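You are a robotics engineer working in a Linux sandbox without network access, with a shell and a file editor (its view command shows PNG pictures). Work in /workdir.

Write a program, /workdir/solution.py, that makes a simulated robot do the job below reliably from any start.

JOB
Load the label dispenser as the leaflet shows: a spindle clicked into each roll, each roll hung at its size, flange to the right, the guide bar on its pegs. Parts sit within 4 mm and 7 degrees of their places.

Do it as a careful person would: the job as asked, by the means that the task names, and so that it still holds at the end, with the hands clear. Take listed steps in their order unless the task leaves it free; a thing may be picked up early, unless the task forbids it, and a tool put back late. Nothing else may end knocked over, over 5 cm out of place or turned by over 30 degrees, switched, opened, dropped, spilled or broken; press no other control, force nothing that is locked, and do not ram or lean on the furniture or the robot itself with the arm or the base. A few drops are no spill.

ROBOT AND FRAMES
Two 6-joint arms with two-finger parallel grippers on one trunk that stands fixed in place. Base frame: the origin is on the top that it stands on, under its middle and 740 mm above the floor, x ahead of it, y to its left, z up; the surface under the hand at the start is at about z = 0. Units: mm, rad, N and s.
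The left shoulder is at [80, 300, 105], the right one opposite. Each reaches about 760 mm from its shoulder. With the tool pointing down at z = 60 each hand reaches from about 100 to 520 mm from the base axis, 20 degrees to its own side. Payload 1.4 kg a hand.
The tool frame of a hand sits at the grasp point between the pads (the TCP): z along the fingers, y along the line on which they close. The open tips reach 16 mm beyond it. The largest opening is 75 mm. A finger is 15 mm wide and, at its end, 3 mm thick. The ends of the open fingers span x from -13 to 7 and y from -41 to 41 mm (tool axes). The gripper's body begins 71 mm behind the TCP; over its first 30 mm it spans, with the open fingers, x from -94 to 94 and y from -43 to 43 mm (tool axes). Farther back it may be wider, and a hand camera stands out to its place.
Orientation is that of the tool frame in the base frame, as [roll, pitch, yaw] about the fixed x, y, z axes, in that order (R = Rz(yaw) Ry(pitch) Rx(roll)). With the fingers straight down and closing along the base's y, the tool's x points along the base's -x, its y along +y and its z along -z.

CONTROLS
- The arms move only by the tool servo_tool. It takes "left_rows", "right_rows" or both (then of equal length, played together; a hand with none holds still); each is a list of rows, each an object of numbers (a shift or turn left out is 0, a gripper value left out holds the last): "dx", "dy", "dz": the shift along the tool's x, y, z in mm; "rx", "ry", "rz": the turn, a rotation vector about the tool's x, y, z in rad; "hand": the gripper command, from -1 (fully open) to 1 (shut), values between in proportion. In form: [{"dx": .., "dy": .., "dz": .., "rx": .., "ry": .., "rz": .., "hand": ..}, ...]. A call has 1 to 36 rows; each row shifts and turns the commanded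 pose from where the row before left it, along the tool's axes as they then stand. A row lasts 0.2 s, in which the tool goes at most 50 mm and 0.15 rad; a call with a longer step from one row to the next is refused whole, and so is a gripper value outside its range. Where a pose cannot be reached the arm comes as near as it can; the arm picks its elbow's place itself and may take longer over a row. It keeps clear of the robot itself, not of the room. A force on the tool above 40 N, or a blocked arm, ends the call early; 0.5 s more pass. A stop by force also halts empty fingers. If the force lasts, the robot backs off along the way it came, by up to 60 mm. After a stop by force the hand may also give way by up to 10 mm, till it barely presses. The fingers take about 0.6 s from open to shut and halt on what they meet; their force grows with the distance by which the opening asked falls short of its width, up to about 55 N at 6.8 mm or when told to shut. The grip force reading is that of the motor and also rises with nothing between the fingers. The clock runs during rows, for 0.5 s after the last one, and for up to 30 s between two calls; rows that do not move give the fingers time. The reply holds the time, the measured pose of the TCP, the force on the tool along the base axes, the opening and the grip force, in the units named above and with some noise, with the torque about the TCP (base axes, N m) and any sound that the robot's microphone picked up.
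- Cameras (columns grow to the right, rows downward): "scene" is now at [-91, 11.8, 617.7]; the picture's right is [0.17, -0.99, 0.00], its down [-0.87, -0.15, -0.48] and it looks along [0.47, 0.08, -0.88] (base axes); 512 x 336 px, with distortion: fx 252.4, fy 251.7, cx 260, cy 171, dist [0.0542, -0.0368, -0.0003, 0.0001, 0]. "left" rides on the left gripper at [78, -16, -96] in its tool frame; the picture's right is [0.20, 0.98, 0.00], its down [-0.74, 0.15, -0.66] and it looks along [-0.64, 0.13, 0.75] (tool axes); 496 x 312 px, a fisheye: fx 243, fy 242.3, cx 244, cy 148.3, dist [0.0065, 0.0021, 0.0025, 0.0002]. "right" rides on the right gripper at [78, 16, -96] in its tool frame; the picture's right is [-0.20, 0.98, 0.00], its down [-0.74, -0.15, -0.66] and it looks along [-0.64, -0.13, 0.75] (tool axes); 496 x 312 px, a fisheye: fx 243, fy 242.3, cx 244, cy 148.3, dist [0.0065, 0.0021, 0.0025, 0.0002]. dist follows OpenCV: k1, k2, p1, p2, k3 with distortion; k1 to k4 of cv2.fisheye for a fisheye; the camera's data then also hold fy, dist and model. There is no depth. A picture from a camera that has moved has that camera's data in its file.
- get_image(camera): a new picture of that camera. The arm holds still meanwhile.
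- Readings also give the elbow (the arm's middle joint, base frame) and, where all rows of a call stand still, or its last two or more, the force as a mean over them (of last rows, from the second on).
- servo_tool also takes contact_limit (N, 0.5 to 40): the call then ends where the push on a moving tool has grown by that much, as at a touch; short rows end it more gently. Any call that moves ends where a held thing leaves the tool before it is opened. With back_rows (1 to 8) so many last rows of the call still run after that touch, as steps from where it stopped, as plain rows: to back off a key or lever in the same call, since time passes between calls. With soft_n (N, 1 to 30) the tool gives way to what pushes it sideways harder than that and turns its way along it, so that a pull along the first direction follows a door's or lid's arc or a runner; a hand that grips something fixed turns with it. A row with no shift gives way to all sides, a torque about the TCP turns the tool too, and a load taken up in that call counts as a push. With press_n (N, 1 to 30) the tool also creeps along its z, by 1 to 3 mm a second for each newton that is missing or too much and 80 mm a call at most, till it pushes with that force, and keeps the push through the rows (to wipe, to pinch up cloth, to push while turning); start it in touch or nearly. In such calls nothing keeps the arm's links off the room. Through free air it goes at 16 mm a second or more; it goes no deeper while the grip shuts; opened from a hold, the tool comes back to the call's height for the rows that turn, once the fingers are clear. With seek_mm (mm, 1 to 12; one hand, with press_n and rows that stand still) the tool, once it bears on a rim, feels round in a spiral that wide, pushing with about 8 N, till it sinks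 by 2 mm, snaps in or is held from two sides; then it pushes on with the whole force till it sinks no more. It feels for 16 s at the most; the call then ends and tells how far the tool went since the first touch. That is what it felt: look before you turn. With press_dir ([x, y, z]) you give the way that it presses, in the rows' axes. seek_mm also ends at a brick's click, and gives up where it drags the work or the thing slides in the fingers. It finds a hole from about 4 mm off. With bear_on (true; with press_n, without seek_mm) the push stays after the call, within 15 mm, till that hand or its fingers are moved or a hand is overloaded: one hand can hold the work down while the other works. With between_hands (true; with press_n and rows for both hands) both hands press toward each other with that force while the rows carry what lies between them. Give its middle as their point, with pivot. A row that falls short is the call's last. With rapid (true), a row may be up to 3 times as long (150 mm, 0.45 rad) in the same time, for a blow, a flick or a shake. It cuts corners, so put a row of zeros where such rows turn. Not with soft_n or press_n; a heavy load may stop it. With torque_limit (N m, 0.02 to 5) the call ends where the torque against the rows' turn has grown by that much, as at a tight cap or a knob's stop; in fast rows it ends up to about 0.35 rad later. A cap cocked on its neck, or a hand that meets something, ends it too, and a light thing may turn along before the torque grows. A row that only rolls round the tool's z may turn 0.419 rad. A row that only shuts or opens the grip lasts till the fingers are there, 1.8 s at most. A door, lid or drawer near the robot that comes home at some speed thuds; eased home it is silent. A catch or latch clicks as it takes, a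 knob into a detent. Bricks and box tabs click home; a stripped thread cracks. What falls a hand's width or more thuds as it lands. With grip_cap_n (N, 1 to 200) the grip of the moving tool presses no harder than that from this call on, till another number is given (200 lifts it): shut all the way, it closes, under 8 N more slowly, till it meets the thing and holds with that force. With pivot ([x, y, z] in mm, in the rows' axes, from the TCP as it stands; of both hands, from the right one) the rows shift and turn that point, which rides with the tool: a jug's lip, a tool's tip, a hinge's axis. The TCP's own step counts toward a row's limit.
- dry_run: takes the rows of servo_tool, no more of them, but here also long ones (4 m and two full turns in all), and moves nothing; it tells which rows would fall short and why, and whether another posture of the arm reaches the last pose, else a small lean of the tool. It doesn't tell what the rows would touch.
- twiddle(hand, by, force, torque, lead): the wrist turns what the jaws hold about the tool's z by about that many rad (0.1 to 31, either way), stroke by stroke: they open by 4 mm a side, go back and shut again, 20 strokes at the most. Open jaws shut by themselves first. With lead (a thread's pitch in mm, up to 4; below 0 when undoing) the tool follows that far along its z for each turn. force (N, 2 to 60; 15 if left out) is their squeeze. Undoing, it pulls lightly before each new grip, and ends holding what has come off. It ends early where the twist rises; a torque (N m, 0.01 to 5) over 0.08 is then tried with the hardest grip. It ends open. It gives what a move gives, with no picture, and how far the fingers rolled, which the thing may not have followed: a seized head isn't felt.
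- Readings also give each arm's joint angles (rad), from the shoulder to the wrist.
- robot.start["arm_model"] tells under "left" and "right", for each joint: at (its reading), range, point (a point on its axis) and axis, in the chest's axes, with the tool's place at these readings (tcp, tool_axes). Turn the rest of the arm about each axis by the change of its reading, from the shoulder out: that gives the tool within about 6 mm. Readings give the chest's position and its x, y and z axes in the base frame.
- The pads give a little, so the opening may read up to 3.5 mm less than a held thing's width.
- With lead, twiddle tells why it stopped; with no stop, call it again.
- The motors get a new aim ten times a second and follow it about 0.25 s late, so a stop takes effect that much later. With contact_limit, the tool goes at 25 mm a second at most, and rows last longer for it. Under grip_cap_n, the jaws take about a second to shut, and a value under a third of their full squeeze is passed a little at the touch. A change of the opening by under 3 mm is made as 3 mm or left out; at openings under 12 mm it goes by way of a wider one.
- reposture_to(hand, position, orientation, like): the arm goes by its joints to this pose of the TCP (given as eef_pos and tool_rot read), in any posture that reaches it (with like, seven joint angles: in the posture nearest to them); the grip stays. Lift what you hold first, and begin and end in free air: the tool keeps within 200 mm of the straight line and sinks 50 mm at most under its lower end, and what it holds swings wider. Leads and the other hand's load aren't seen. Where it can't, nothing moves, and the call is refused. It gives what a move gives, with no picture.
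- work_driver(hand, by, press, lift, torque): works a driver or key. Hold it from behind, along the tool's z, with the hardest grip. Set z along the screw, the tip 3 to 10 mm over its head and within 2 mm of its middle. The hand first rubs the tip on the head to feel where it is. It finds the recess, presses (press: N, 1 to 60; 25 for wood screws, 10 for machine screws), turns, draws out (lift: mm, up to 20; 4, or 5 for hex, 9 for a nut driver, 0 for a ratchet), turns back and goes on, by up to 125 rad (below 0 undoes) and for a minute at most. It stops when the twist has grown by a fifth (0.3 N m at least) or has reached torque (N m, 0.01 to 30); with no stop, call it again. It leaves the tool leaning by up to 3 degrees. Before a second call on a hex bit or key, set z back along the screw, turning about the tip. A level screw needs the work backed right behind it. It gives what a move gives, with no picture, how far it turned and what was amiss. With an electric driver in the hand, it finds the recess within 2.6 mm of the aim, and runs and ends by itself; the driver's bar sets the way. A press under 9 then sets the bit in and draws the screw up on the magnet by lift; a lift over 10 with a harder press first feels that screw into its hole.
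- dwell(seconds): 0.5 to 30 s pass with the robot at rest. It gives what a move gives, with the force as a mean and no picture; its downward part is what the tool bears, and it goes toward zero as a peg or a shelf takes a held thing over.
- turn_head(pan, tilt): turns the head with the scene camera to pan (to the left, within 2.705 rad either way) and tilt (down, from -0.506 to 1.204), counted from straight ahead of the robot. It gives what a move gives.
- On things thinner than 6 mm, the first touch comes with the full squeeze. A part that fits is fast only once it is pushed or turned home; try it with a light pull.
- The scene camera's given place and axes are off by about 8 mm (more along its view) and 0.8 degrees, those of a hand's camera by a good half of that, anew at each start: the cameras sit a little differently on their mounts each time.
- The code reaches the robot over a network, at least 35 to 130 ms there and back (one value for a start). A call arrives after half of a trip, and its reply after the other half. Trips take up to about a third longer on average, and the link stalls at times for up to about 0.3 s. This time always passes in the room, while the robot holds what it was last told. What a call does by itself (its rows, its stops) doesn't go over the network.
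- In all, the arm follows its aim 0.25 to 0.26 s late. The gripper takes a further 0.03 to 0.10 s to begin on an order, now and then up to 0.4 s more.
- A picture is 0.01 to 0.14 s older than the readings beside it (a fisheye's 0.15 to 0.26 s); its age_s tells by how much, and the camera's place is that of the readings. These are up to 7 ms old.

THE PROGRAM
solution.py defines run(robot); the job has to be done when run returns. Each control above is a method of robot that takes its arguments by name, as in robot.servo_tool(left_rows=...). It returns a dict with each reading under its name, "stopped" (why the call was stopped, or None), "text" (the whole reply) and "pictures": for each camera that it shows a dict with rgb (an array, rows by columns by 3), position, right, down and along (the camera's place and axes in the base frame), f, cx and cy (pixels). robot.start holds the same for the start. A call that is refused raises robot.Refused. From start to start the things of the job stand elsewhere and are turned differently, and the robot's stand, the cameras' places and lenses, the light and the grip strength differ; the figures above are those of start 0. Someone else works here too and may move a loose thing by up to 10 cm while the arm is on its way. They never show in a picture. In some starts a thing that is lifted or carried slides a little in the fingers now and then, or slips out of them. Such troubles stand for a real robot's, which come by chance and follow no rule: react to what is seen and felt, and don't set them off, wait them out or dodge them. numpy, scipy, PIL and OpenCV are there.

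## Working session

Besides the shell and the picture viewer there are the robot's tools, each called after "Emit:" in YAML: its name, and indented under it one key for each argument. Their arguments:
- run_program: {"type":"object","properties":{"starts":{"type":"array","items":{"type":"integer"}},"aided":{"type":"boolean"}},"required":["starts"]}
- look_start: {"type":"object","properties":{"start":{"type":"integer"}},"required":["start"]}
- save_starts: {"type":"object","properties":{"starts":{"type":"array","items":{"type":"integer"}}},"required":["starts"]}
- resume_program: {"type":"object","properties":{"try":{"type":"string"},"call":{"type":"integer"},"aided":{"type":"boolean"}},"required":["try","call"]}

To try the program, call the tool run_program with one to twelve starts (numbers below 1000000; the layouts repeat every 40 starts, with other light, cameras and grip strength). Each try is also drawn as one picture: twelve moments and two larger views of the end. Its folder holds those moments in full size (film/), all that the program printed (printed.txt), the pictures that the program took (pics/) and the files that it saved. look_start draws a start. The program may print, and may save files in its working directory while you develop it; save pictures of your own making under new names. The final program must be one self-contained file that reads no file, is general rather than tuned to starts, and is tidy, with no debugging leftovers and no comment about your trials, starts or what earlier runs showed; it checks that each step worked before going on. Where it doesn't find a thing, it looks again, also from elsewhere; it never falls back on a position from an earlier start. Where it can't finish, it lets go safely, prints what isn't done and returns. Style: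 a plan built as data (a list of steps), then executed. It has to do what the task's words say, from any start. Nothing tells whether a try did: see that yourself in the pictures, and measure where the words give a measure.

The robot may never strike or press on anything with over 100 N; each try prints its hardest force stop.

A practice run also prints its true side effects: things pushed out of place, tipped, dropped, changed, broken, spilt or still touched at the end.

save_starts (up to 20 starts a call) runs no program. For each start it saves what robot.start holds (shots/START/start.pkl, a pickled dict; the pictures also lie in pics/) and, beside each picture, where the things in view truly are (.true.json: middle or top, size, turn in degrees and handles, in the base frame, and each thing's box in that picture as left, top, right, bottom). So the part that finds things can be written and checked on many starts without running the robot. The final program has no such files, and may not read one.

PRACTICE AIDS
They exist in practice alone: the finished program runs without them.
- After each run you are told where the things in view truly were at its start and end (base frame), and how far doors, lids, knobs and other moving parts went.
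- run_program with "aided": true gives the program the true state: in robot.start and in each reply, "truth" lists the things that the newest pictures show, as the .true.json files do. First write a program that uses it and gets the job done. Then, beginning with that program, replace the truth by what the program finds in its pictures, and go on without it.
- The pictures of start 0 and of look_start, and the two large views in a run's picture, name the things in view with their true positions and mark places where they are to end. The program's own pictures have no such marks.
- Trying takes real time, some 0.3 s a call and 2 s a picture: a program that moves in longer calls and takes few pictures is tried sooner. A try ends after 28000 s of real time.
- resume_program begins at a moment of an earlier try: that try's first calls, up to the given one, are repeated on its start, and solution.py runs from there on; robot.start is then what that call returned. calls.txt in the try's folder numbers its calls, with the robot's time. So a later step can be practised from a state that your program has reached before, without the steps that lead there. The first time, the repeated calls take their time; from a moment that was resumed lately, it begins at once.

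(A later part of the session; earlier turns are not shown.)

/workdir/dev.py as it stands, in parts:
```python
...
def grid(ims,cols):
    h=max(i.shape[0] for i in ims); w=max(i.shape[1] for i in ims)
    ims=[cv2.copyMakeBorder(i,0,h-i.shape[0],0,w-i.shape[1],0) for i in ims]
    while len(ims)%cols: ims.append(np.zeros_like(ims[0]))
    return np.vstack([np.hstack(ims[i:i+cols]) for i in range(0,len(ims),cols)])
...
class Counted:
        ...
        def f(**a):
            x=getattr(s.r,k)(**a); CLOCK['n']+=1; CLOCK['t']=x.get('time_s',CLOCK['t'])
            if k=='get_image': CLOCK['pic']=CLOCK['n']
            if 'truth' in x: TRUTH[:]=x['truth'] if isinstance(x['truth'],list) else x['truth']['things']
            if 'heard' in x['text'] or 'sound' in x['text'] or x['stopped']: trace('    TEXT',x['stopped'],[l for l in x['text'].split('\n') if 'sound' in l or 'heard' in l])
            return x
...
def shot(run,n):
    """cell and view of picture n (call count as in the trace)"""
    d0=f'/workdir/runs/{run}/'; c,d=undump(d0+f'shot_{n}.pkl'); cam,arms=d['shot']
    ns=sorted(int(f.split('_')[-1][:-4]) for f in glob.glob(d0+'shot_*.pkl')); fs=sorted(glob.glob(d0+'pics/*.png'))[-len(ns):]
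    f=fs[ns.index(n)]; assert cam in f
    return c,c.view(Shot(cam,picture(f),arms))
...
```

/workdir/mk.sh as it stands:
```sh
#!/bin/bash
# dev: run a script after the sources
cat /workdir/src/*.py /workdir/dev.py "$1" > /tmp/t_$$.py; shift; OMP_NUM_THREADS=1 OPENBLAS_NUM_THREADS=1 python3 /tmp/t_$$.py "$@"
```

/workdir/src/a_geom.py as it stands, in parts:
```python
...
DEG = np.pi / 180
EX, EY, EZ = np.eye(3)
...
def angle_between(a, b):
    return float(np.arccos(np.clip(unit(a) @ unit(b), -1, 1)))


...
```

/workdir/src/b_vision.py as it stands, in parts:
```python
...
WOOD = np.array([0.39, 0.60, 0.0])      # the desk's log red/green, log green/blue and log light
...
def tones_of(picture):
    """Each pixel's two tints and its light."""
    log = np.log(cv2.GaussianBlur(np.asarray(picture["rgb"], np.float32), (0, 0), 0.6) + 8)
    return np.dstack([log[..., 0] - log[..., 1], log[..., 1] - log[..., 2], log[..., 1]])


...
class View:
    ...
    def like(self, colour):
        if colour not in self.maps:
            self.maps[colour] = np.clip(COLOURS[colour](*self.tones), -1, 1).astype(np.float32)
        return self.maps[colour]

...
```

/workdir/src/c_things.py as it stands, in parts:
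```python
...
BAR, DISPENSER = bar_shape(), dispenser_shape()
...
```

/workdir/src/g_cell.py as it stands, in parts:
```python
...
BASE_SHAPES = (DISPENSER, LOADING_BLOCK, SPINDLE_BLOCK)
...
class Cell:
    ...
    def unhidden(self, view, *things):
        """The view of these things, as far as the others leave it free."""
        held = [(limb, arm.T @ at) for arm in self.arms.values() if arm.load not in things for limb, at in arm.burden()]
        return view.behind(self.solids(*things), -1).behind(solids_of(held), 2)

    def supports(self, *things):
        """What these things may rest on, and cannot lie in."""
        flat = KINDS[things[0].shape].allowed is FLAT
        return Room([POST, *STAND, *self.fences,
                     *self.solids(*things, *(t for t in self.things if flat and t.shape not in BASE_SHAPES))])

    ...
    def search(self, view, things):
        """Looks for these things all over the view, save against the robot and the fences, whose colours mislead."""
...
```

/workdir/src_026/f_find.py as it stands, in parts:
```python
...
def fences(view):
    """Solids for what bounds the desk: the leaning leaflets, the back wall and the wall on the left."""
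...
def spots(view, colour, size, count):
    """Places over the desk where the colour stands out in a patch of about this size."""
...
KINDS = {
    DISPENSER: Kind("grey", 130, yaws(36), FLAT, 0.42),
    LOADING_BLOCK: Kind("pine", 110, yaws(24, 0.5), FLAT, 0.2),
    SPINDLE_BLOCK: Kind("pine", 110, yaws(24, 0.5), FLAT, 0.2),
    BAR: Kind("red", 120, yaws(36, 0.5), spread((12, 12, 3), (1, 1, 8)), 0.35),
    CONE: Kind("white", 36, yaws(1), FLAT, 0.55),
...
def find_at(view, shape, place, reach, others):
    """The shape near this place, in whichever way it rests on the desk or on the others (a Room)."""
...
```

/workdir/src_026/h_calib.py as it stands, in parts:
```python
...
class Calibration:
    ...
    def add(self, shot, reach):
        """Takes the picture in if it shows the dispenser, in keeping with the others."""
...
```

```bash
cd /workdir; grep -v -e "^\[.*\] \(left\|right\|scene\) " runs/029_start16/trace.txt | cut -c1-150 | head -50; echo; grep -v -e "^\[.*\] \(left\|right\|scene\) " runs/029_start15/trace.txt | cut -c1-150 | sed -n '/== hang roll M/,$p' | head -90
```

```text
[0s c0 p0] == look around
[141s c59 p59] [[ 0.57  0.71  0.94  1.99  3.14  1.29  4.19  0.73 -0.59  0.03 -0.56 -0.1  -0.51  0.49  2.44  0.12 -1.15]
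 [ 0.88 -0.6  -0.09 -0.17  2.3  -2.5  -0.94  2.69  3.26  0.27  0.02 -0.26 -0.61 -0.31  0.03 -0.16 -0.48]]
[141s c59 p59] [1.8  2.13 1.4  3.82 1.26 2.69 2.25 3.83 2.12 3.8  2.77 3.35 3.56 3.97 2.82 3.17 1.84]
[146s c63 p63]   sight white roll 0.77 [633.64 436.27  27.28] 121 err [249.6 200.3  17.3] t0
[146s c63 p63]   sight black roll 0.63 [377.66 234.24  16.47] 13 err [-6.3 -1.8  6.5] t0
[146s c63 p63]   sight blue roll 0.73 [216.75 243.91   9.95] 0 err [ 0.7  0.9 -0.1] t0
[146s c63 p63]   sight spindle 0.76 [ 416.2  -156.88   14.72] 67 err [ 0.2  1.1 -0.3] t67
[146s c63 p63]   sight spindle 0.71 [ 223.12 -252.16   28.  ] 0 err [ 1.1 -2.2 -0. ] t0
[146s c63 p63]   sight spindle 0.66 [ 301.37 -260.12   28.01] 0 err [ 0.4 -0.1  0. ] t0
[146s c63 p63] == lay roll M on the loading block
[161s c66 p66]   sight loading block 0.76 [275.26 147.37   0.26] 0 err [-0.7 -0.6  0.3] t0
[161s c66 p66]   sight blue roll 0.81 [215.02 242.15  10.29] 1 err [-1.  -0.9  0.3] t0
[161s c66 p66] == lay roll M on the loading block
[167s c69 p69]   sight white roll 0.79 [654.93 438.67  28.71] 138 err [270.9 202.7  18.7] t0
[167s c69 p69] == lay roll M on the loading block
[167s c69 p69] white roll NOWAY
[167s c69 p69] TROUBLE no grip serves to move the white roll
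[176s c75 p75]   sight guide bar 0.8 [114.17 -53.4    6.12] 0 err [ 1.2 -2.4  0.1] t0
[176s c75 p75]   sight white roll 0.66 [678.83 435.08  30.59] 126 err [294.8 199.1  20.6] t0
[176s c75 p75]   sight black roll 0.63 [376.03 233.19  18.28] 14 err [-8.  -2.8  8.3] t0
[176s c75 p75]   sight blue roll 0.77 [215.97 243.37  11.02] 1 err [-0.   0.4  1. ] t0
[176s c75 p75]   sight spindle 0.75 [ 416.01 -157.51   14.72] 67 err [ 0.   0.5 -0.3] t67
[176s c75 p75]   sight spindle 0.7 [ 222.89 -252.03   28.01] 0 err [ 0.9 -2.   0. ] t0
[176s c75 p75]   sight spindle 0.63 [ 301.04 -260.25   27.99] 0 err [ 0.  -0.2 -0. ] t0
[176s c75 p75] == lay roll M on the loading block
[186s c78 p78]   sight loading block 0.75 [275.86 147.38   0.31] 0 err [-0.1 -0.7  0.3] t0
[186s c78 p78] == lay roll M on the loading block
[186s c78 p78] TROUBLE the left camera cannot be brought over the place
[195s c84 p84]   sight guide bar 0.8 [114.18 -53.43   6.03] 0 err [ 1.2 -2.4  0. ] t0
[195s c84 p84]   sight white roll 0.68 [666.09 439.64  29.39] 116 err [282.1 203.6  19.4] t0
[195s c84 p84]   sight black roll 0.64 [376.46 233.65  18.23] 13 err [-7.5 -2.4  8.2] t0
[195s c84 p84]   sight blue roll 0.78 [216.3  243.25  11.12] 0 err [0.3 0.2 1.1] t0
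[195s c84 p84]   sight spindle 0.77 [ 416.35 -157.42   14.7 ] 67 err [ 0.3  0.6 -0.3] t67
[195s c84 p84]   sight spindle 0.69 [ 222.99 -252.08   28.  ] 0 err [ 1.  -2.1 -0. ] t0
[195s c84 p84]   sight spindle 0.65 [ 301.24 -260.34   27.99] 0 err [ 0.2 -0.3 -0. ] t0
[195s c84 p84] == lay roll M on the loading block
[204s c87 p87]   sight dispenser 0.82 [300.67 -52.64  -1.58] 0 err [ 0.1 -2.5 -1.6] t0
[204s c87 p87]   sight loading block 0.65 [275.45 147.45   0.22] 0 err [-0.6 -0.5  0.2] t0
[204s c87 p87] == lay roll M on the loading block
[212s c90 p90]   sight white roll 0.76 [657.92 432.33  31.96] 137 err [273.9 196.3  22. ] t0
[212s c90 p90] == lay roll M on the loading block
[212s c90 p90] white roll NOWAY
[212s c90 p90] TROUBLE no grip serves to move the white roll
[221s c96 p96]   sight guide bar 0.81 [114.22 -53.35   6.13] 0 err [ 1.2 -2.4  0.1] t0
[221s c96 p96]   sight white roll 0.7 [652.81 436.65  30.08] 119 err [268.8 200.7  20.1] t0
[221s c96 p96]   sight black roll 0.58 [382.91 236.73   9.94] 0 err [-1.1  0.7 -0.1] t0
[221s c96 p96]   sight blue roll 0.77 [215.98 243.37  11.06] 1 err [-0.   0.4  1.1] t0
[221s c96 p96]   sight spindle 0.78 [ 416.05 -157.16   14.72] 67 err [ 0.1  0.8 -0.3] t67
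[221s c96 p96]   sight spindle 0.7 [ 222.98 -252.18   28.  ] 0 err [ 1.  -2.2  0. ] t0

[380s c187 p178] == hang roll M at its size
[380s c187 p178] white roll take L w12z23t15 tilt15 c1.1
[386s c191 p191]   sight loading block 0.84 [313.21 249.7    0.38] 0 err [0.2 1.7 0.4] t0
[386s c191 p191]   sight white roll 0.88 [311.19 249.8   27.96] 1 err [ 0.2  1.8 -0. ] t0
[394s c198 p191]   shut left 10.4
[399s c202 p202]   in hand 0.88 [ 0.09  0.12  0.52 -0.14 -1.9  -0.04] err [-0.4  1.6 -0.7] t0
[399s c202 p202] == hang roll M at its size
[399s c202 p202] white roll pass>R w56z1t75 c3.2
[410s c207 p207]   in hand 0.83 [ 0.23  0.19  0.6  -0.04 -1.15 -0.01] err [-0.5  0.3 -0.6] t59
[412s c209 p209]   pass 0.5 [-0.49  1.9   0.85 -0.24  0.42 -0.58] [-0.88  1.79 -0.1  -0.51  0.89 -1.26]
[422s c218 p209]   shut right 54.0
[427s c222 p222]   in hand 0.6 [-1.57  0.25  0.26  0.27  2.48  0.93] err [-0.5  2.  -1.3] t59
[431s c223 p222] == hang roll M at its size
[431s c223 p222] white roll put R w56z2t73 tilt18 c1.0
[437s c226 p226]   in hand 0.6 [-0.97  0.36 -0.36  0.08  0.72  0.31] err [-2.2  3.   0.3] t92
[437s c226 p226]   sight dispenser 0.19 [290.74  40.58   0.4 ] 0 err [-1.8  2.9  0.4] t0
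[437s c226 p226] TROUBLE the dispenser is not where it was
[446s c232 p232]   sight guide bar 0.79 [130.73   6.51   6.17] 0 err [0.7 0.5 0.2] t0
[446s c232 p232]   sight black roll 0.73 [330.35 421.29   8.47] 0 err [-1.6  2.3 -1.5] t0
[446s c232 p232]   sight blue roll 0.79 [218.81 228.89  27.25] 1 err [-1.2  1.9 -0.8] t0
[446s c232 p232]   sight spindle 0.78 [ 149.48 -200.72   27.98] 0 err [ 2.5 -0.7 -0. ] t0
[446s c232 p232]   sight spindle 0.69 [ 226.12 -179.19   28.  ] 0 err [ 1.1  0.8 -0. ] t0
[446s c232 p232] == hang roll M at its size
[456s c235 p235]   sight dispenser 0.83 [290.43  38.37  -0.17] 0 err [-1.9  1.1 -0.1] t0
[456s c235 p235] == hang roll M at its size
[456s c235 p235] white roll put R w56z1t74 tilt15 c1.0
[467s c239 p239]   in hand 0.6 [-0.9   0.38 -0.45  0.06  0.55  0.23] err [-1.7  1.9  0.7] t90
[467s c239 p239]   sight dispenser 0.21 [290.44  40.53   0.29] 0 err [-2.   2.9  0.3] t0
[467s c239 p239] TROUBLE the dispenser is not where it was
[476s c245 p245]   sight guide bar 0.79 [130.83   6.63   6.12] 0 err [0.8 0.6 0.1] t0
[476s c245 p245]   sight black roll 0.74 [329.76 420.92   7.84] 0 err [-2.2  1.9 -2.2] t0
[476s c245 p245]   sight blue roll 0.78 [218.91 228.9   27.29] 1 err [-1.1  1.9 -0.7] t0
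[476s c245 p245]   sight spindle 0.78 [ 149.7  -200.79   27.97] 0 err [ 2.7 -0.8 -0. ] t0
[476s c245 p245]   sight spindle 0.68 [ 226.03 -179.22   28.01] 0 err [1.  0.8 0. ] t0
[476s c245 p245] == hang roll M at its size
[489s c248 p245]    lower [ 0.21 -0.16 13.26] [-1.3 -1.2  2.2]
[490s c249 p245]    lower [-0.62  0.37  4.96] [ 0.7 -0.1  1.5]
[491s c250 p245]    lower [-0.69 -0.08 -2.4 ] [-2.7 -0.2  2.4]
[507s c256 p256]   sight dispenser 0.81 [290.78  37.52   0.18] 0 err [-1.7  0.1  0.2] t0
[507s c256 p256] == hang roll M at its size
[518s c260 p260]   sight spindle block 0.69 [ 224.59 -177.59    0.01] 0 err [-0.4  2.4  0. ] t0
[518s c260 p260]   sight white roll 0.37 [389.06 -91.91  22.87] 30 err [-0.9  3.1 -0.1] t31
[518s c260 p260] TROUBLE the white roll is not where it was
[527s c266 p266]   sight guide bar 0.79 [130.78   6.48   6.1 ] 0 err [0.8 0.5 0.1] t0
[527s c266 p266]   sight black roll 0.74 [330.2  421.31   8.41] 0 err [-1.8  2.3 -1.6] t0
[527s c266 p266]   sight blue roll 0.78 [218.9  228.92  27.3 ] 1 err [-1.1  1.9 -0.7] t0
[527s c266 p266]   sight spindle 0.78 [ 149.51 -200.73   27.98] 0 err [ 2.5 -0.7 -0. ] t0
[527s c266 p266]   sight spindle 0.7 [ 225.94 -179.3    27.99] 0 err [ 0.9  0.7 -0. ] t0
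[527s c266 p266]   sight white roll 0.7 [386.34 -95.08  23.4 ] 39 err [-3.7 -0.1  0.4] t31
[527s c266 p266] == hang roll M at its size
[538s c269 p269]   sight dispenser 0.81 [290.83  38.19   0.3 ] 0 err [-1.6  0.9  0.3] t0
[538s c269 p269] == hang roll M at its size
[550s c273 p273]   sight white roll 0.39 [389.82 -93.91  23.32] 31 err [-0.2  1.1  0.3] t31
[550s c273 p273] TROUBLE the white roll is not where it was
[559s c279 p279]   sight guide bar 0.8 [130.87   6.46   6.13] 0 err [0.9 0.5 0.1] t0
[559s c279 p279]   sight black roll 0.74 [330.18 421.33   8.43] 0 err [-1.8  2.3 -1.6] t0
[559s c279 p279]   sight blue roll 0.78 [218.84 228.88  27.23] 1 err [-1.2  1.9 -0.8] t0
[559s c279 p279]   sight spindle 0.78 [ 149.66 -200.73   27.98] 0 err [ 2.7 -0.7 -0. ] t0
[559s c279 p279]   sight spindle 0.68 [ 225.95 -179.24   27.99] 0 err [ 1.   0.8 -0. ] t0
[559s c279 p279]   sight white roll 0.69 [387.99 -95.44  21.31] 39 err [-2.  -0.4 -1.7] t31
[559s c279 p279] == hang roll M at its size
[571s c282 p282]   sight dispenser 0.83 [290.31  37.96  -0.18] 0 err [-2.1  0.7 -0.1] t0
[571s c282 p282] == hang roll M at its size
[585s c286 p286]   sight dispenser 0.0 [291.07  37.36  -0.46] 0 err [-1.4  0.1 -0.4] t0
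[585s c286 p286]   sight white roll 0.42 [389.46 -94.47  22.17] 30 err [-0.5  0.5 -0.8] t31
[585s c286 p286] TROUBLE the white roll is not where it was
[596s c292 p292]   sight guide bar 0.79 [130.99   6.58   6.16] 0 err [1.  0.6 0.2] t0
[596s c292 p292]   sight black roll 0.74 [329.85 420.85   7.82] 0 err [-2.2  1.8 -2.2] t0
[596s c292 p292]   sight blue roll 0.79 [218.74 228.8   27.14] 1 err [-1.3  1.8 -0.9] t0
[596s c292 p292]   sight spindle 0.78 [ 149.48 -200.81   27.98] 0 err [ 2.5 -0.8 -0. ] t0
[596s c292 p292]   sight spindle 0.69 [ 225.97 -179.19   27.99] 0 err [ 1.   0.8 -0. ] t0
[596s c292 p292]   sight white roll 0.5 [ 209.8  -395.03   24.25] 152 err [-180.2 -300.     1.3] t31
```

```bash
cd /workdir && cat > t.py <<'E'
ims=[]
for run,n in (('029_start15',226),('029_start15',260),('029_start15',273),('029_start15',222),('029_start16',63),('029_start16',69)):
    c,v=shot(run,n); im=np.clip(v.rgb,0,255).astype(np.uint8)[...,::-1].copy(); ims.append(im)
    print(n,np.median(c.woods['right'],axis=0),len(c.woods['right']),np.median(c.woods['left'],axis=0),np.median(c.woods['scene'],axis=0))
    if run.endswith('15'): ims.append(cv2.cvtColor(((v.like('grey' if n==226 else 'white')+1)*127).astype(np.uint8),cv2.COLOR_GRAY2BGR))
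    else:
        m=(v.depth>5e3); ims.append((im*(0.4+0.6*m[...,None])).astype(np.uint8)); print([ (f.corners.min(0),f.corners.max(0)) for f in c.fences[:2]],[(f.corners[:,0].min(),f.corners[:,1].min()) for f in c.fences[2:]])
cv2.imwrite('v/a.png',grid(ims,4))
E
./mk.sh t.py
```

```text
226 [0.5  0.46 4.51] 4164 [0.43 0.68 4.21] [0.41 0.67 4.41]
260 [0.5  0.46 4.54] 5273 [0.43 0.69 4.22] [0.41 0.67 4.41]
273 [0.5  0.46 4.56] 5816 [0.43 0.69 4.22] [0.41 0.67 4.41]
222 [0.5  0.46 4.52] 3972 [0.43 0.68 4.21] [0.41 0.67 4.41]
63 [0.4  0.67 4.39] 11114 [0.39 0.65 4.57] [0.44 0.72 4.37]
[(array([ 689., -900.,    0.]), array([1200.,  900.,  900.])), (array([-400.,  440.,    0.]), array([900., 740., 900.]))] [(np.float64(484.0), np.float64(-700.0)), (np.float64(484.0), np.float64(-676.0)), (np.float64(484.0), np.float64(-652.0)), (np.float64(484.0), np.float64(-628.0)), (np.float64(484.0), np.float64(-604.0)), (np.float64(484.0), np.float64(-580.0)), (np.float64(484.0), np.float64(-556.0)), (np.float64(484.0), np.float64(-532.0)), (np.float64(484.0), np.float64(-508.0)), (np.float64(484.0), np.float64(-484.0)), (np.float64(484.0), np.float64(-460.0)), (np.float64(484.0), np.float64(-436.0)), (np.float64(484.0), np.float64(-412.0)), (np.float64(500.0), np.float64(-388.0)), (np.float64(624.0), np.float64(-340.0)), (np.float64(548.0), np.float64(-316.0)), (np.float64(472.0), np.float64(-292.0)), (np.float64(460.0), np.float64(-268.0)), (np.float64(460.0), np.float64(-244.0)), (np.float64(460.0), np.float64(-220.0)), (np.float64(460.0), np.float64(-196.0)), (np.float64(460.0), np.float64(-172.0)), (np.float64(460.0), np.float64(-148.0)), (np.float64(460.0), np.float64(-124.0)), (np.float64(460.0), np.float64(-100.0)), (np.float64(460.0), np.float64(-76.0)), (np.float64(460.0), np.float64(-52.0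)), (np.float64(460.0), np.float64(-28.0)), (np.float64(460.0), np.float64(-4.0)), (np.float64(464.0), np.float64(20.0)), (np.float64(464.0), np.float64(44.0)), (np.float64(464.0), np.float64(68.0)), (np.float64(464.0), np.float64(92.0)), (np.float64(464.0), np.float64(116.0)), (np.float64(468.0), np.float64(140.0)), (np.float64(488.0), np.float64(164.0)), (np.float64(628.0), np.float64(188.0))]
69 [0.4  0.67 4.39] 11114 [0.39 0.66 4.55] [0.44 0.72 4.37]
[(array([ 689., -900.,    0.]), array([1200.,  900.,  900.])), (array([-400.,  440.,    0.]), array([900., 740., 900.]))] [(np.float64(484.0), np.float64(-700.0)), (np.float64(484.0), np.float64(-676.0)), (np.float64(484.0), np.float64(-652.0)), (np.float64(484.0), np.float64(-628.0)), (np.float64(484.0), np.float64(-604.0)), (np.float64(484.0), np.float64(-580.0)), (np.float64(484.0), np.float64(-556.0)), (np.float64(484.0), np.float64(-532.0)), (np.float64(484.0), np.float64(-508.0)), (np.float64(484.0), np.float64(-484.0)), (np.float64(484.0), np.float64(-460.0)), (np.float64(484.0), np.float64(-436.0)), (np.float64(484.0), np.float64(-412.0)), (np.float64(500.0), np.float64(-388.0)), (np.float64(624.0), np.float64(-340.0)), (np.float64(548.0), np.float64(-316.0)), (np.float64(472.0), np.float64(-292.0)), (np.float64(460.0), np.float64(-268.0)), (np.float64(460.0), np.float64(-244.0)), (np.float64(460.0), np.float64(-220.0)), (np.float64(460.0), np.float64(-196.0)), (np.float64(460.0), np.float64(-172.0)), (np.float64(460.0), np.float64(-148.0)), (np.float64(460.0), np.float64(-124.0)), (np.float64(460.0), np.float64(-100.0)), (np.float64(460.0), np.float64(-76.0)), (np.float64(460.0), np.float64(-52.0)), (np.float64(460.0), np.float64(-28.0)), (np.float64(460.0), np.float64(-4.0)), (np.float64(464.0), np.float64(20.0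)), (np.float64(464.0), np.float64(44.0)), (np.float64(464.0), np.float64(68.0)), (np.float64(464.0), np.float64(92.0)), (np.float64(464.0), np.float64(116.0)), (np.float64(468.0), np.float64(140.0)), (np.float64(488.0), np.float64(164.0)), (np.float64(628.0), np.float64(188.0))]
```

View /workdir/v/a.png

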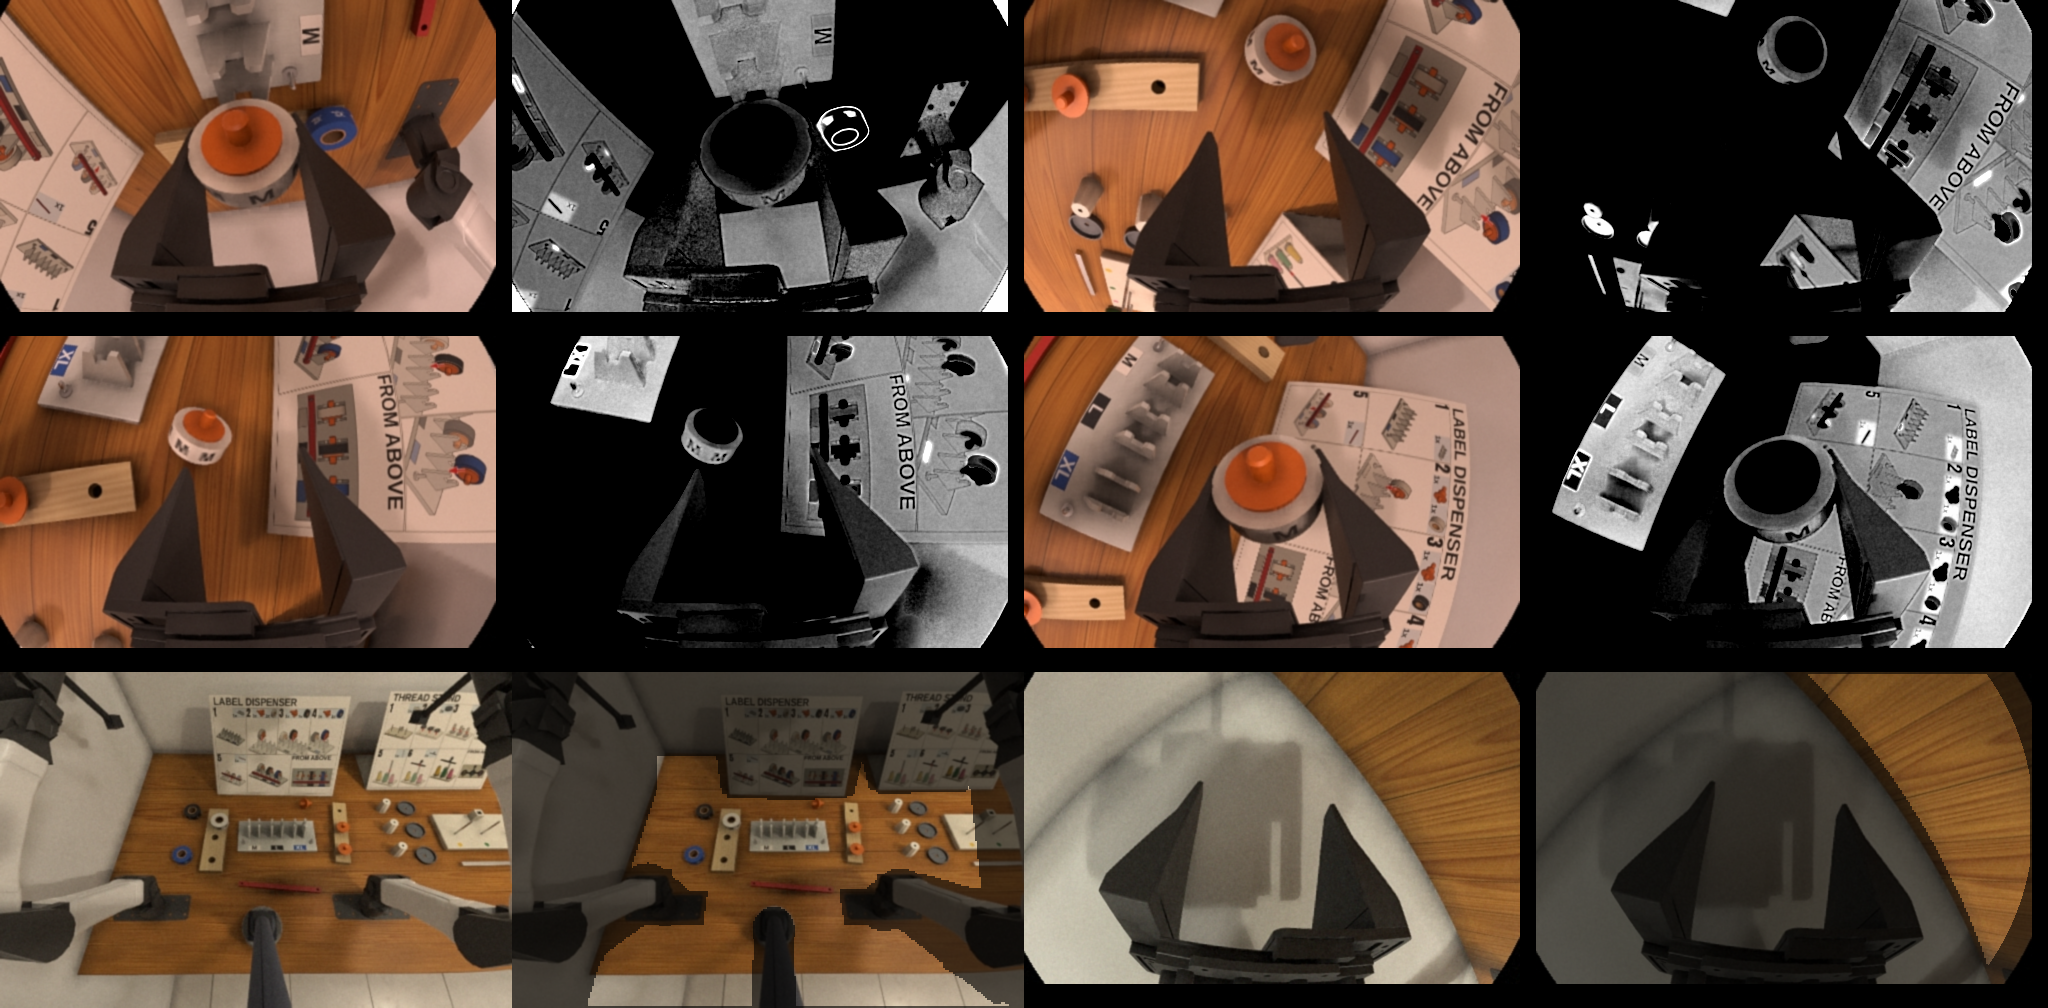

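```bash
cd /workdir && cat > t.py <<'E'
def mode(t):
    t=t[(np.abs(t[:,:2]-WOOD[:2])<(0.35,0.3)).all(-1)]
    m=np.median(t,axis=0)
    for _ in range(3): m=np.median(t[(np.abs(t[:,:2]-m[:2])<(0.12,0.2)).all(-1)],axis=0)
    return np.median(t,axis=0),m
rows=[]
for run in sorted(glob.glob('runs/02[3-9]_start*')):
    for cam in ('scene','left','right'):
        fs=sorted(glob.glob(f'{run}/pics/*{cam}.png'))[:8]
        if len(fs)<3: continue
        T=np.vstack([tones_of(dict(rgb=cv2.imread(f)[...,::-1]))[::6,::6].reshape(-1,3) for f in fs])
        old=np.median(T[(np.abs(T[:,:2]-WOOD[:2])<(0.15,0.25)).all(-1)],axis=0); wide,m=mode(T)
        g=T[(T[:,1]<m[1]-0.35)&(T[:,2]>4.6)]; g=np.median(g,axis=0)
        rows.append((run.split('start')[1],cam,old,wide,m,g))
seen=set()
for s,cam,old,wide,m,g in rows:
    if (s,cam) in seen: continue
    seen.add((s,cam)); print(s,cam[0],old,wide[:2],m[:2],'grey',g[:2],'rel',(g-m+WOOD)[:2])
E
./mk.sh t.py; cat > t1.py <<'E'
c,v=shot('029_start16',63); roll=c['white roll']; roll.T=None
plain=copy.copy(v); plain.depth=v.depth*(v.depth>5e3)
c.search(v,[t for t in c.things if t.shape in (*BASE_SHAPES,BAR) and t.T is None])
vv=c.unhidden(plain,roll); kind=KINDS[roll.shape]
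for p in spots(vv,'white',56,20):
    s=find_at(vv,roll.shape,p,0.55*56,c.supports(roll))
    if s.score>0.3: print(p,round(s.score,2),round(s.seen,2),s.T[:3,3],round(angle_between(s.T[:3,2],EZ)/DEG))
E
./mk.sh t1.py
```

```text
1 s [0.38 0.62 4.56] [0.38 0.62] [0.38 0.62] grey [0.03 0.06] rel [0.04 0.03]
1 l [0.4  0.59 4.39] [0.4  0.57] [0.4 0.6] grey [0.05 0.07] rel [0.04 0.07]
1 r [0.41 0.6  4.38] [0.41 0.59] [0.41 0.6 ] grey [0.05 0.04] rel [0.03 0.04]
10 s [0.39 0.63 4.6 ] [0.39 0.63] [0.39 0.64] grey [0.04 0.07] rel [0.04 0.03]
10 l [0.41 0.63 4.45] [0.41 0.62] [0.41 0.64] grey [0.05 0.09] rel [0.03 0.04]
10 r [0.45 0.64 4.49] [0.44 0.63] [0.45 0.65] grey [0.09 0.1 ] rel [0.03 0.05]
2 s [0.36 0.61 4.74] [0.36 0.61] [0.36 0.62] grey [0.02 0.05] rel [0.04 0.03]
2 l [0.4  0.6  4.47] [0.4 0.6] [0.4  0.61] grey [0.05 0.06] rel [0.03 0.05]
2 r [0.36 0.55 4.76] [0.36 0.53] [0.36 0.54] grey [0.03 0.06] rel [0.06 0.11]
5 s [0.38 0.59 4.61] [0.38 0.59] [0.39 0.6 ] grey [0.03 0.03] rel [0.04 0.03]
5 l [0.39 0.59 4.47] [0.39 0.59] [0.39 0.6 ] grey [0.04 0.05] rel [0.03 0.05]
5 r [0.36 0.59 4.58] [0.35 0.58] [0.36 0.6 ] grey [0.01 0.05] rel [0.04 0.05]
6 s [0.43 0.69 4.63] [0.42 0.69] [0.43 0.71] grey [0.08 0.12] rel [0.04 0.02]
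6 l [0.42 0.68 4.58] [0.41 0.67] [0.42 0.69] grey [0.06 0.13] rel [0.03 0.03]
6 r [0.43 0.68 4.47] [0.42 0.67] [0.43 0.69] grey [0.07 0.12] rel [0.03 0.02]
7 s [0.46 0.71 4.58] [0.46 0.7 ] [0.47 0.72] grey [0.11 0.14] rel [0.03 0.02]
7 l [0.44 0.69 4.28] [0.44 0.68] [0.45 0.71] grey [0.08 0.13] rel [0.02 0.03]
7 r [0.46 0.69 4.48] [0.46 0.68] [0.47 0.71] grey [0.1  0.13] rel [0.02 0.02]
8 s [0.42 0.69 4.44] [0.42 0.68] [0.43 0.69] grey [0.07 0.12] rel [0.04 0.02]
8 l [0.4  0.65 4.34] [0.39 0.64] [0.4  0.67] grey [0.05 0.11] rel [0.04 0.05]
8 r [0.42 0.69 4.42] [0.41 0.68] [0.42 0.7 ] grey [0.06 0.12] rel [0.03 0.02]
9 s [0.36 0.63 4.52] [0.36 0.62] [0.36 0.63] grey [0.01 0.06] rel [0.04 0.03]
9 l [0.39 0.62 4.42] [0.39 0.61] [0.39 0.63] grey [0.04 0.09] rel [0.04 0.06]
9 r [0.39 0.61 4.36] [0.39 0.6 ] [0.39 0.62] grey [0.04 0.08] rel [0.04 0.06]
11 s [0.46 0.72 4.52] [0.45 0.72] [0.46 0.73] grey [0.11 0.16] rel [0.04 0.03]
11 l [0.38 0.67 4.4 ] [0.37 0.66] [0.38 0.68] grey [0.02 0.12] rel [0.03 0.03]
11 r [0.39 0.67 4.36] [0.39 0.66] [0.39 0.68] grey [0.04 0.11] rel [0.03 0.03]
12 s [0.43 0.63 4.51] [0.43 0.63] [0.43 0.64] grey [0.07 0.06] rel [0.03 0.02]
12 l [0.44 0.62 4.44] [0.43 0.6 ] [0.44 0.63] grey [0.08 0.1 ] rel [0.03 0.07]
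12 r [0.4  0.59 4.5 ] [0.39 0.58] [0.4 0.6] grey [0.04 0.06] rel [0.03 0.06]
13 s [0.41 0.65 4.56] [0.41 0.64] [0.42 0.66] grey [0.07 0.09] rel [0.04 0.03]
13 l [0.4  0.62 4.37] [0.4  0.61] [0.4  0.63] grey [0.05 0.08] rel [0.04 0.05]
13 r [0.42 0.65 4.36] [0.42 0.64] [0.42 0.66] grey [0.07 0.09] rel [0.03 0.03]
14 s [0.36 0.62 4.44] [0.36 0.61] [0.36 0.63] grey [0.01 0.05] rel [0.04 0.02]
14 l [0.37 0.62 4.39] [0.37 0.61] [0.38 0.63] grey [0.02 0.09] rel [0.04 0.05]
14 r [0.4  0.64 4.43] [0.39 0.62] [0.4  0.65] grey [0.04 0.09] rel [0.03 0.04]
0 s [0.41 0.63 4.56] [0.4  0.63] [0.41 0.64] grey [0.06 0.08] rel [0.04 0.04]
0 l [0.38 0.6  4.43] [0.38 0.59] [0.38 0.61] grey [0.03 0.06] rel [0.03 0.05]
0 r [0.34 0.57 4.5 ] [0.33 0.56] [0.34 0.57] grey [-0.01  0.02] rel [0.04 0.05]
15 s [0.41 0.67 4.41] [0.41 0.67] [0.41 0.68] grey [0.05 0.1 ] rel [0.03 0.02]
15 l [0.43 0.67 4.2 ] [0.42 0.66] [0.43 0.69] grey [0.07 0.12] rel [0.03 0.03]
15 r [0.5  0.47 4.46] [0.57 0.68] [0.58 0.7 ] grey [0.21 0.12] rel [0.03 0.02]
16 s [0.44 0.72 4.37] [0.44 0.71] [0.45 0.73] grey [0.09 0.14] rel [0.03 0.01]
16 l [0.39 0.65 4.57] [0.38 0.63] [0.39 0.66] grey [0.04 0.13] rel [0.04 0.07]
16 r [0.4  0.67 4.39] [0.4  0.66] [0.41 0.69] grey [0.05 0.13] rel [0.03 0.03]
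17 s [0.42 0.71 4.57] [0.42 0.71] [0.42 0.72] grey [0.07 0.14] rel [0.03 0.01]
17 l [0.41 0.67 4.44] [0.41 0.66] [0.41 0.69] grey [0.06 0.14] rel [0.03 0.05]
17 r [0.41 0.66 4.58] [0.4  0.65] [0.41 0.68] grey [0.05 0.12] rel [0.03 0.04]
3 s [0.4  0.65 4.49] [0.4  0.65] [0.41 0.67] grey [0.06 0.1 ] rel [0.04 0.03]
3 l [0.36 0.63 4.25] [0.36 0.61] [0.37 0.64] grey [0.02 0.09] rel [0.04 0.05]
3 r [0.42 0.67 4.37] [0.42 0.66] [0.43 0.69] grey [0.08 0.15] rel [0.04 0.05]
[ 208. -492.   22.] 0.73 1.0 [ 210.05 -496.16   25.23] 45
[ 384. -492.   22.] 0.74 1.0 [ 387.59 -492.49   25.79] 40
[ 296. -492.   22.] 0.73 1.0 [ 299.02 -493.83   26.22] 43
[ 252. -584.   22.] 0.42 1.0 [ 262.5  -595.61   19.36] 26
[ 316. -424.   22.] 0.64 1.0 [ 309.75 -424.31   28.8 ] 81
[ 400. -424.   22.] 0.67 1.0 [ 391.67 -420.75   26.57] 103
[ 232. -428.   22.] 0.59 1.0 [ 224.62 -425.84   24.49] 98
[320. 132.  22.] 0.83 1.0 [330.37 134.04  27.7 ] 1
[ 336. -632.   22.] 0.62 1.0 [ 346.27 -599.32   25.28] 53
[ 248. -156.   22.] 0.53 0.93 [ 275.83 -131.09   30.47] 48
[244.  48.  22.] 0.53 1.0 [248.69  43.8   30.33] 65
[ 336. -584.   22.] 0.35 1.0 [ 324.59 -583.85   26.42] 85
[316.  52.  22.] 0.59 0.82 [276.92  51.49  28.43] 73
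[252. -84.  22.] 0.54 0.99 [255.65 -83.84  23.92] 38
[ 316. -160.   22.] 0.76 0.76 [ 290.7  -149.18   33.72] 90
[580. 436.  22.] 0.84 0.86 [593.36 435.01  27.92] 124
[324. -24.  22.] 0.78 0.96 [322.33 -27.65  30.64] 56
[320. -92.  22.] 0.68 0.89 [276.83 -94.07  27.89] 83
```

```bash
cd /workdir && for s in 14 3 5; do echo "#### $s"; grep -v -e "^\[.*\] \(left\|right\|scene\) " runs/029_start$s/trace.txt | cut -c1-150 | grep -B9 "held back" | head -44; done; echo; grep -B8 -A3 "not made out" runs/029_start2/trace.txt | cut -c1-150
```

```text
#### 14
[528s c296 p296]   sight black roll 0.83 [244.74 135.4   27.49] 1 err [-0.3  0.4 -0.5] t0
[531s c299 p299]   in hand 0.76 [ 0.33  0.18  0.49  0.74 -3.32 -0.17] err [-0.4 -0.5  0.4] t3
[531s c299 p299]   sight loading block 0.89 [244.85 136.07   0.14] 0 err [-0.1  0.1  0.1] t0
[531s c299 p299]   sight black roll 0.83 [245.15 135.21  27.35] 1 err [ 0.1  0.2 -0.6] t0
[537s c304 p299]       glide [ 0.93 -0.51 -1.1  -0.16  0.03 -0.21]
[538s c305 p299]       glide [-1.44 -0.71 -0.4  -0.21  0.18  0.04]
[539s c306 p299]       glide [ 1.81  0.73  1.    0.35 -0.23 -0.2 ]
[540s c307 p299]       glide [-2.42 -3.21 -4.06 -0.92  0.43  0.12]
[541s c308 p299]       glide [ 1.    0.9   4.55  0.6  -0.23 -0.06]
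[541s c308 p299] TROUBLE the right hand is held back
--
[795s c469 p469]   sight spindle block 0.8 [ 275.66 -279.33   -0.17] 0 err [-0.3 -1.3 -0.2] t0
[795s c469 p469]   sight spindle 0.82 [ 195.59 -280.89   27.59] 0 err [-0.4 -1.9 -0.4] t0
[801s c473 p469]   shut right 10.6
[806s c477 p477]   in hand 0.83 [-0.98 -0.04 -0.12 -0.25 -1.27  0.06] err [-0.1 -2.1 -0.4] t0
[806s c477 p477] == stand a spindle in roll XL
[806s c477 p477] spindle put R w12z21t-14 tilt14 c1.8
[812s c480 p480]   in hand 0.78 [-0.51  0.08  0.22  0.36 -4.51 -0.08] err [-3.2  1.   0.5] t1
[812s c480 p480]   sight loading block 0.89 [241.5  137.41   0.7 ] 0 err [-3.5  2.4  0.7] t0
[812s c480 p480]   sight blue roll 0.82 [242.64 137.53  28.13] 2 err [-3.4  2.5  0.1] t0
[816s c483 p480] TROUBLE the right hand is held back
#### 3
[246s c112 p112]   sight white roll 0.83 [234.36 201.5   29.02] 1 err [-0.6  3.5  1. ] t0
[252s c117 p117]   in hand 0.83 [-1.97 -0.26 -1.79  0.23 -1.5  -0.13] err [0.9 2.5 2.8] t1
[252s c117 p117]   sight loading block 0.86 [235.19 202.35   1.11] 0 err [0.2 3.3 1.1] t0
[252s c117 p117]   sight white roll 0.84 [235.13 201.04  30.03] 1 err [0.1 3.  2. ] t0
[257s c122 p117]       glide [-2.52 -0.    0.68 -0.06  0.01  0.26]
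[258s c123 p117]       glide [ 0.72  1.3   4.68  0.63 -0.27  0.01]
[259s c124 p117]       glide [-0.33 -2.33 -6.08 -0.63  0.39  0.01]
[260s c125 p117]       glide [-0.92 -1.88 -2.82 -0.52 -0.05  0.06]
[261s c126 p117]       glide [ 0.8   1.12  5.9   0.61 -0.04  0.  ]
[261s c126 p117] TROUBLE the right hand is held back
#### 5
[622s c370 p370]   sight dispenser 0.76 [256.83 -34.66   0.93] 0 err [-0.7  0.4  0.9] t0
[622s c370 p370]   sight black roll 0.71 [256.49 -32.6   52.23] 90 err [-0.5  0.4  0.2] t90
[622s c370 p370] == lay roll XL on the loading block
[622s c370 p370] blue roll take R w56z-3t-75 tilt41 c6.7
[629s c374 p374]   sight loading block 0.86 [268.44 246.36   2.7 ] 0 err [-4.5  3.3  2.7] t0
[629s c374 p374]   sight blue roll 0.79 [149.03 274.43  28.7 ] 25 err [-7.   4.4  5.7] t33
[629s c374 p374] == lay roll XL on the loading block
[629s c374 p374] blue roll take R w56z0t-75 tilt50 c6.8
[633s c377 p377]   sight blue roll 0.74 [152.41 273.98  27.2 ] 30 err [-3.6  4.   4.2] t33
[640s c383 p377] TROUBLE the right hand is held back
--
[691s c410 p410] == lay roll XL on the loading block
[702s c413 p413]   sight loading block 0.9 [272.26 245.17   0.75] 0 err [-0.8  2.2  0.7] t0
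[702s c413 p413]   sight blue roll 0.8 [155.32 272.49  23.34] 33 err [-0.7  2.5  0.3] t33
[702s c413 p413] == lay roll XL on the loading block
[702s c413 p413] blue roll take R w56z-3t-75 tilt43 c11.2
[716s c417 p417]   sight blue roll 0.75 [148.24 274.69  28.85] 24 err [-7.8  4.7  5.8] t33
[716s c417 p417] == lay roll XL on the loading block
[716s c417 p417] blue roll take R w56z3t-75 tilt52 c12.6
[719s c420 p420]   sight blue roll 0.62 [151.17 274.89  27.93] 27 err [-4.8  4.9  4.9] t33
[726s c427 p420] TROUBLE the right hand is held back
--
[738s c434 p434] == lay roll XL on the loading block
[748s c437 p437]   sight loading block 0.9 [273.53 243.43   1.25] 0 err [0.5 0.4 1.2] t0
[748s c437 p437]   sight blue roll 0.8 [156.5  270.32  23.7 ] 33 err [0.5 0.3 0.7] t33
[748s c437 p437] == lay roll XL on the loading block
[748s c437 p437] blue roll take R w56z-3t-75 tilt42 c15.7
[761s c441 p441]   sight blue roll 0.67 [152.27 270.53  27.02] 33 err [-3.7  0.5  4. ] t33
[761s c441 p441] == lay roll XL on the loading block
[761s c441 p441] blue roll take R w56z0t-75 tilt43 c17.9
[763s c443 p443]   sight blue roll 0.66 [151.92 271.17  26.77] 33 err [-4.1  1.2  3.8] t33
[770s c450 p443] TROUBLE the right hand is held back
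--
[782s c457 p457]   sight blue roll 0.77 [156.01 274.3   20.48] 28 err [ 0.   4.3 -2.5] t33
[782s c457 p457]   sight spindle 0.79 [ 311.16 -269.28   12.57] 65 err [-4.8 -0.3 -2.4] t67
[782s c457 p457] == lay roll XL on the loading block
[791s c460 p460]   sight loading block 0.91 [270.74 242.52   1.38] 0 err [-2.3 -0.5  1.4] t0
[791s c460 p460] == lay roll XL on the loading block
[795s c463 p463]   sight blue roll 0.81 [153.27 272.63  24.59] 31 err [-2.7  2.6  1.6] t33
[795s c463 p463] == lay roll XL on the loading block
[795s c463 p463] blue roll take R w56z-3t-75 tilt45 c22.1
[807s c467 p467]   sight blue roll 0.67 [150.96 271.72  26.21] 32 err [-5.   1.7  3.2] t33
[811s c470 p467] TROUBLE the right hand is held back
--

[331s c169 p165]   shut right 10.5
[336s c173 p173]   in hand 0.78 [-0.35 -0.09  0.62 -0.31  1.33  0.55] err [0.4 1.5 3. ] t1
[336s c173 p173] == hang roll M at its size
[336s c173 p173] white roll pass>L w56z-3t-90 c2.9
[346s c178 p178]   in hand 0.79 [-0.27  0.03  0.28 -0.36  1.35  0.64] err [-2.6  1.1 -0.7] t7
[348s c180 p180]   pass 0.55 [-3.6  -0.56  0.34  1.45 -0.19 -0.16] [-3.74 -1.24  0.29  1.44 -0.08 -0.16]
[354s c185 p180]   shut left 55.0
[359s c189 p189]   in hand 0.46 [-2.14  1.08 -0.85  0.    0.12  0.09] err [-4.5  2.3 -0.3] t7
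[359s c189 p189] TROUBLE the white roll is not made out in the left hand
[371s c196 p196]   sight guide bar 0.82 [137.68 125.31   5.95] 0 err [-1.3 -0.7 -0. ] t0
[371s c196 p196]   sight black roll 0.79 [373.34 297.97  14.74] 22 err [ 0.3  3.  -5.3] t23
[371s c196 p196]   sight blue roll 0.8 [262.05 436.17   9.25] 1 err [-3.   1.2 -0.8] t0
```

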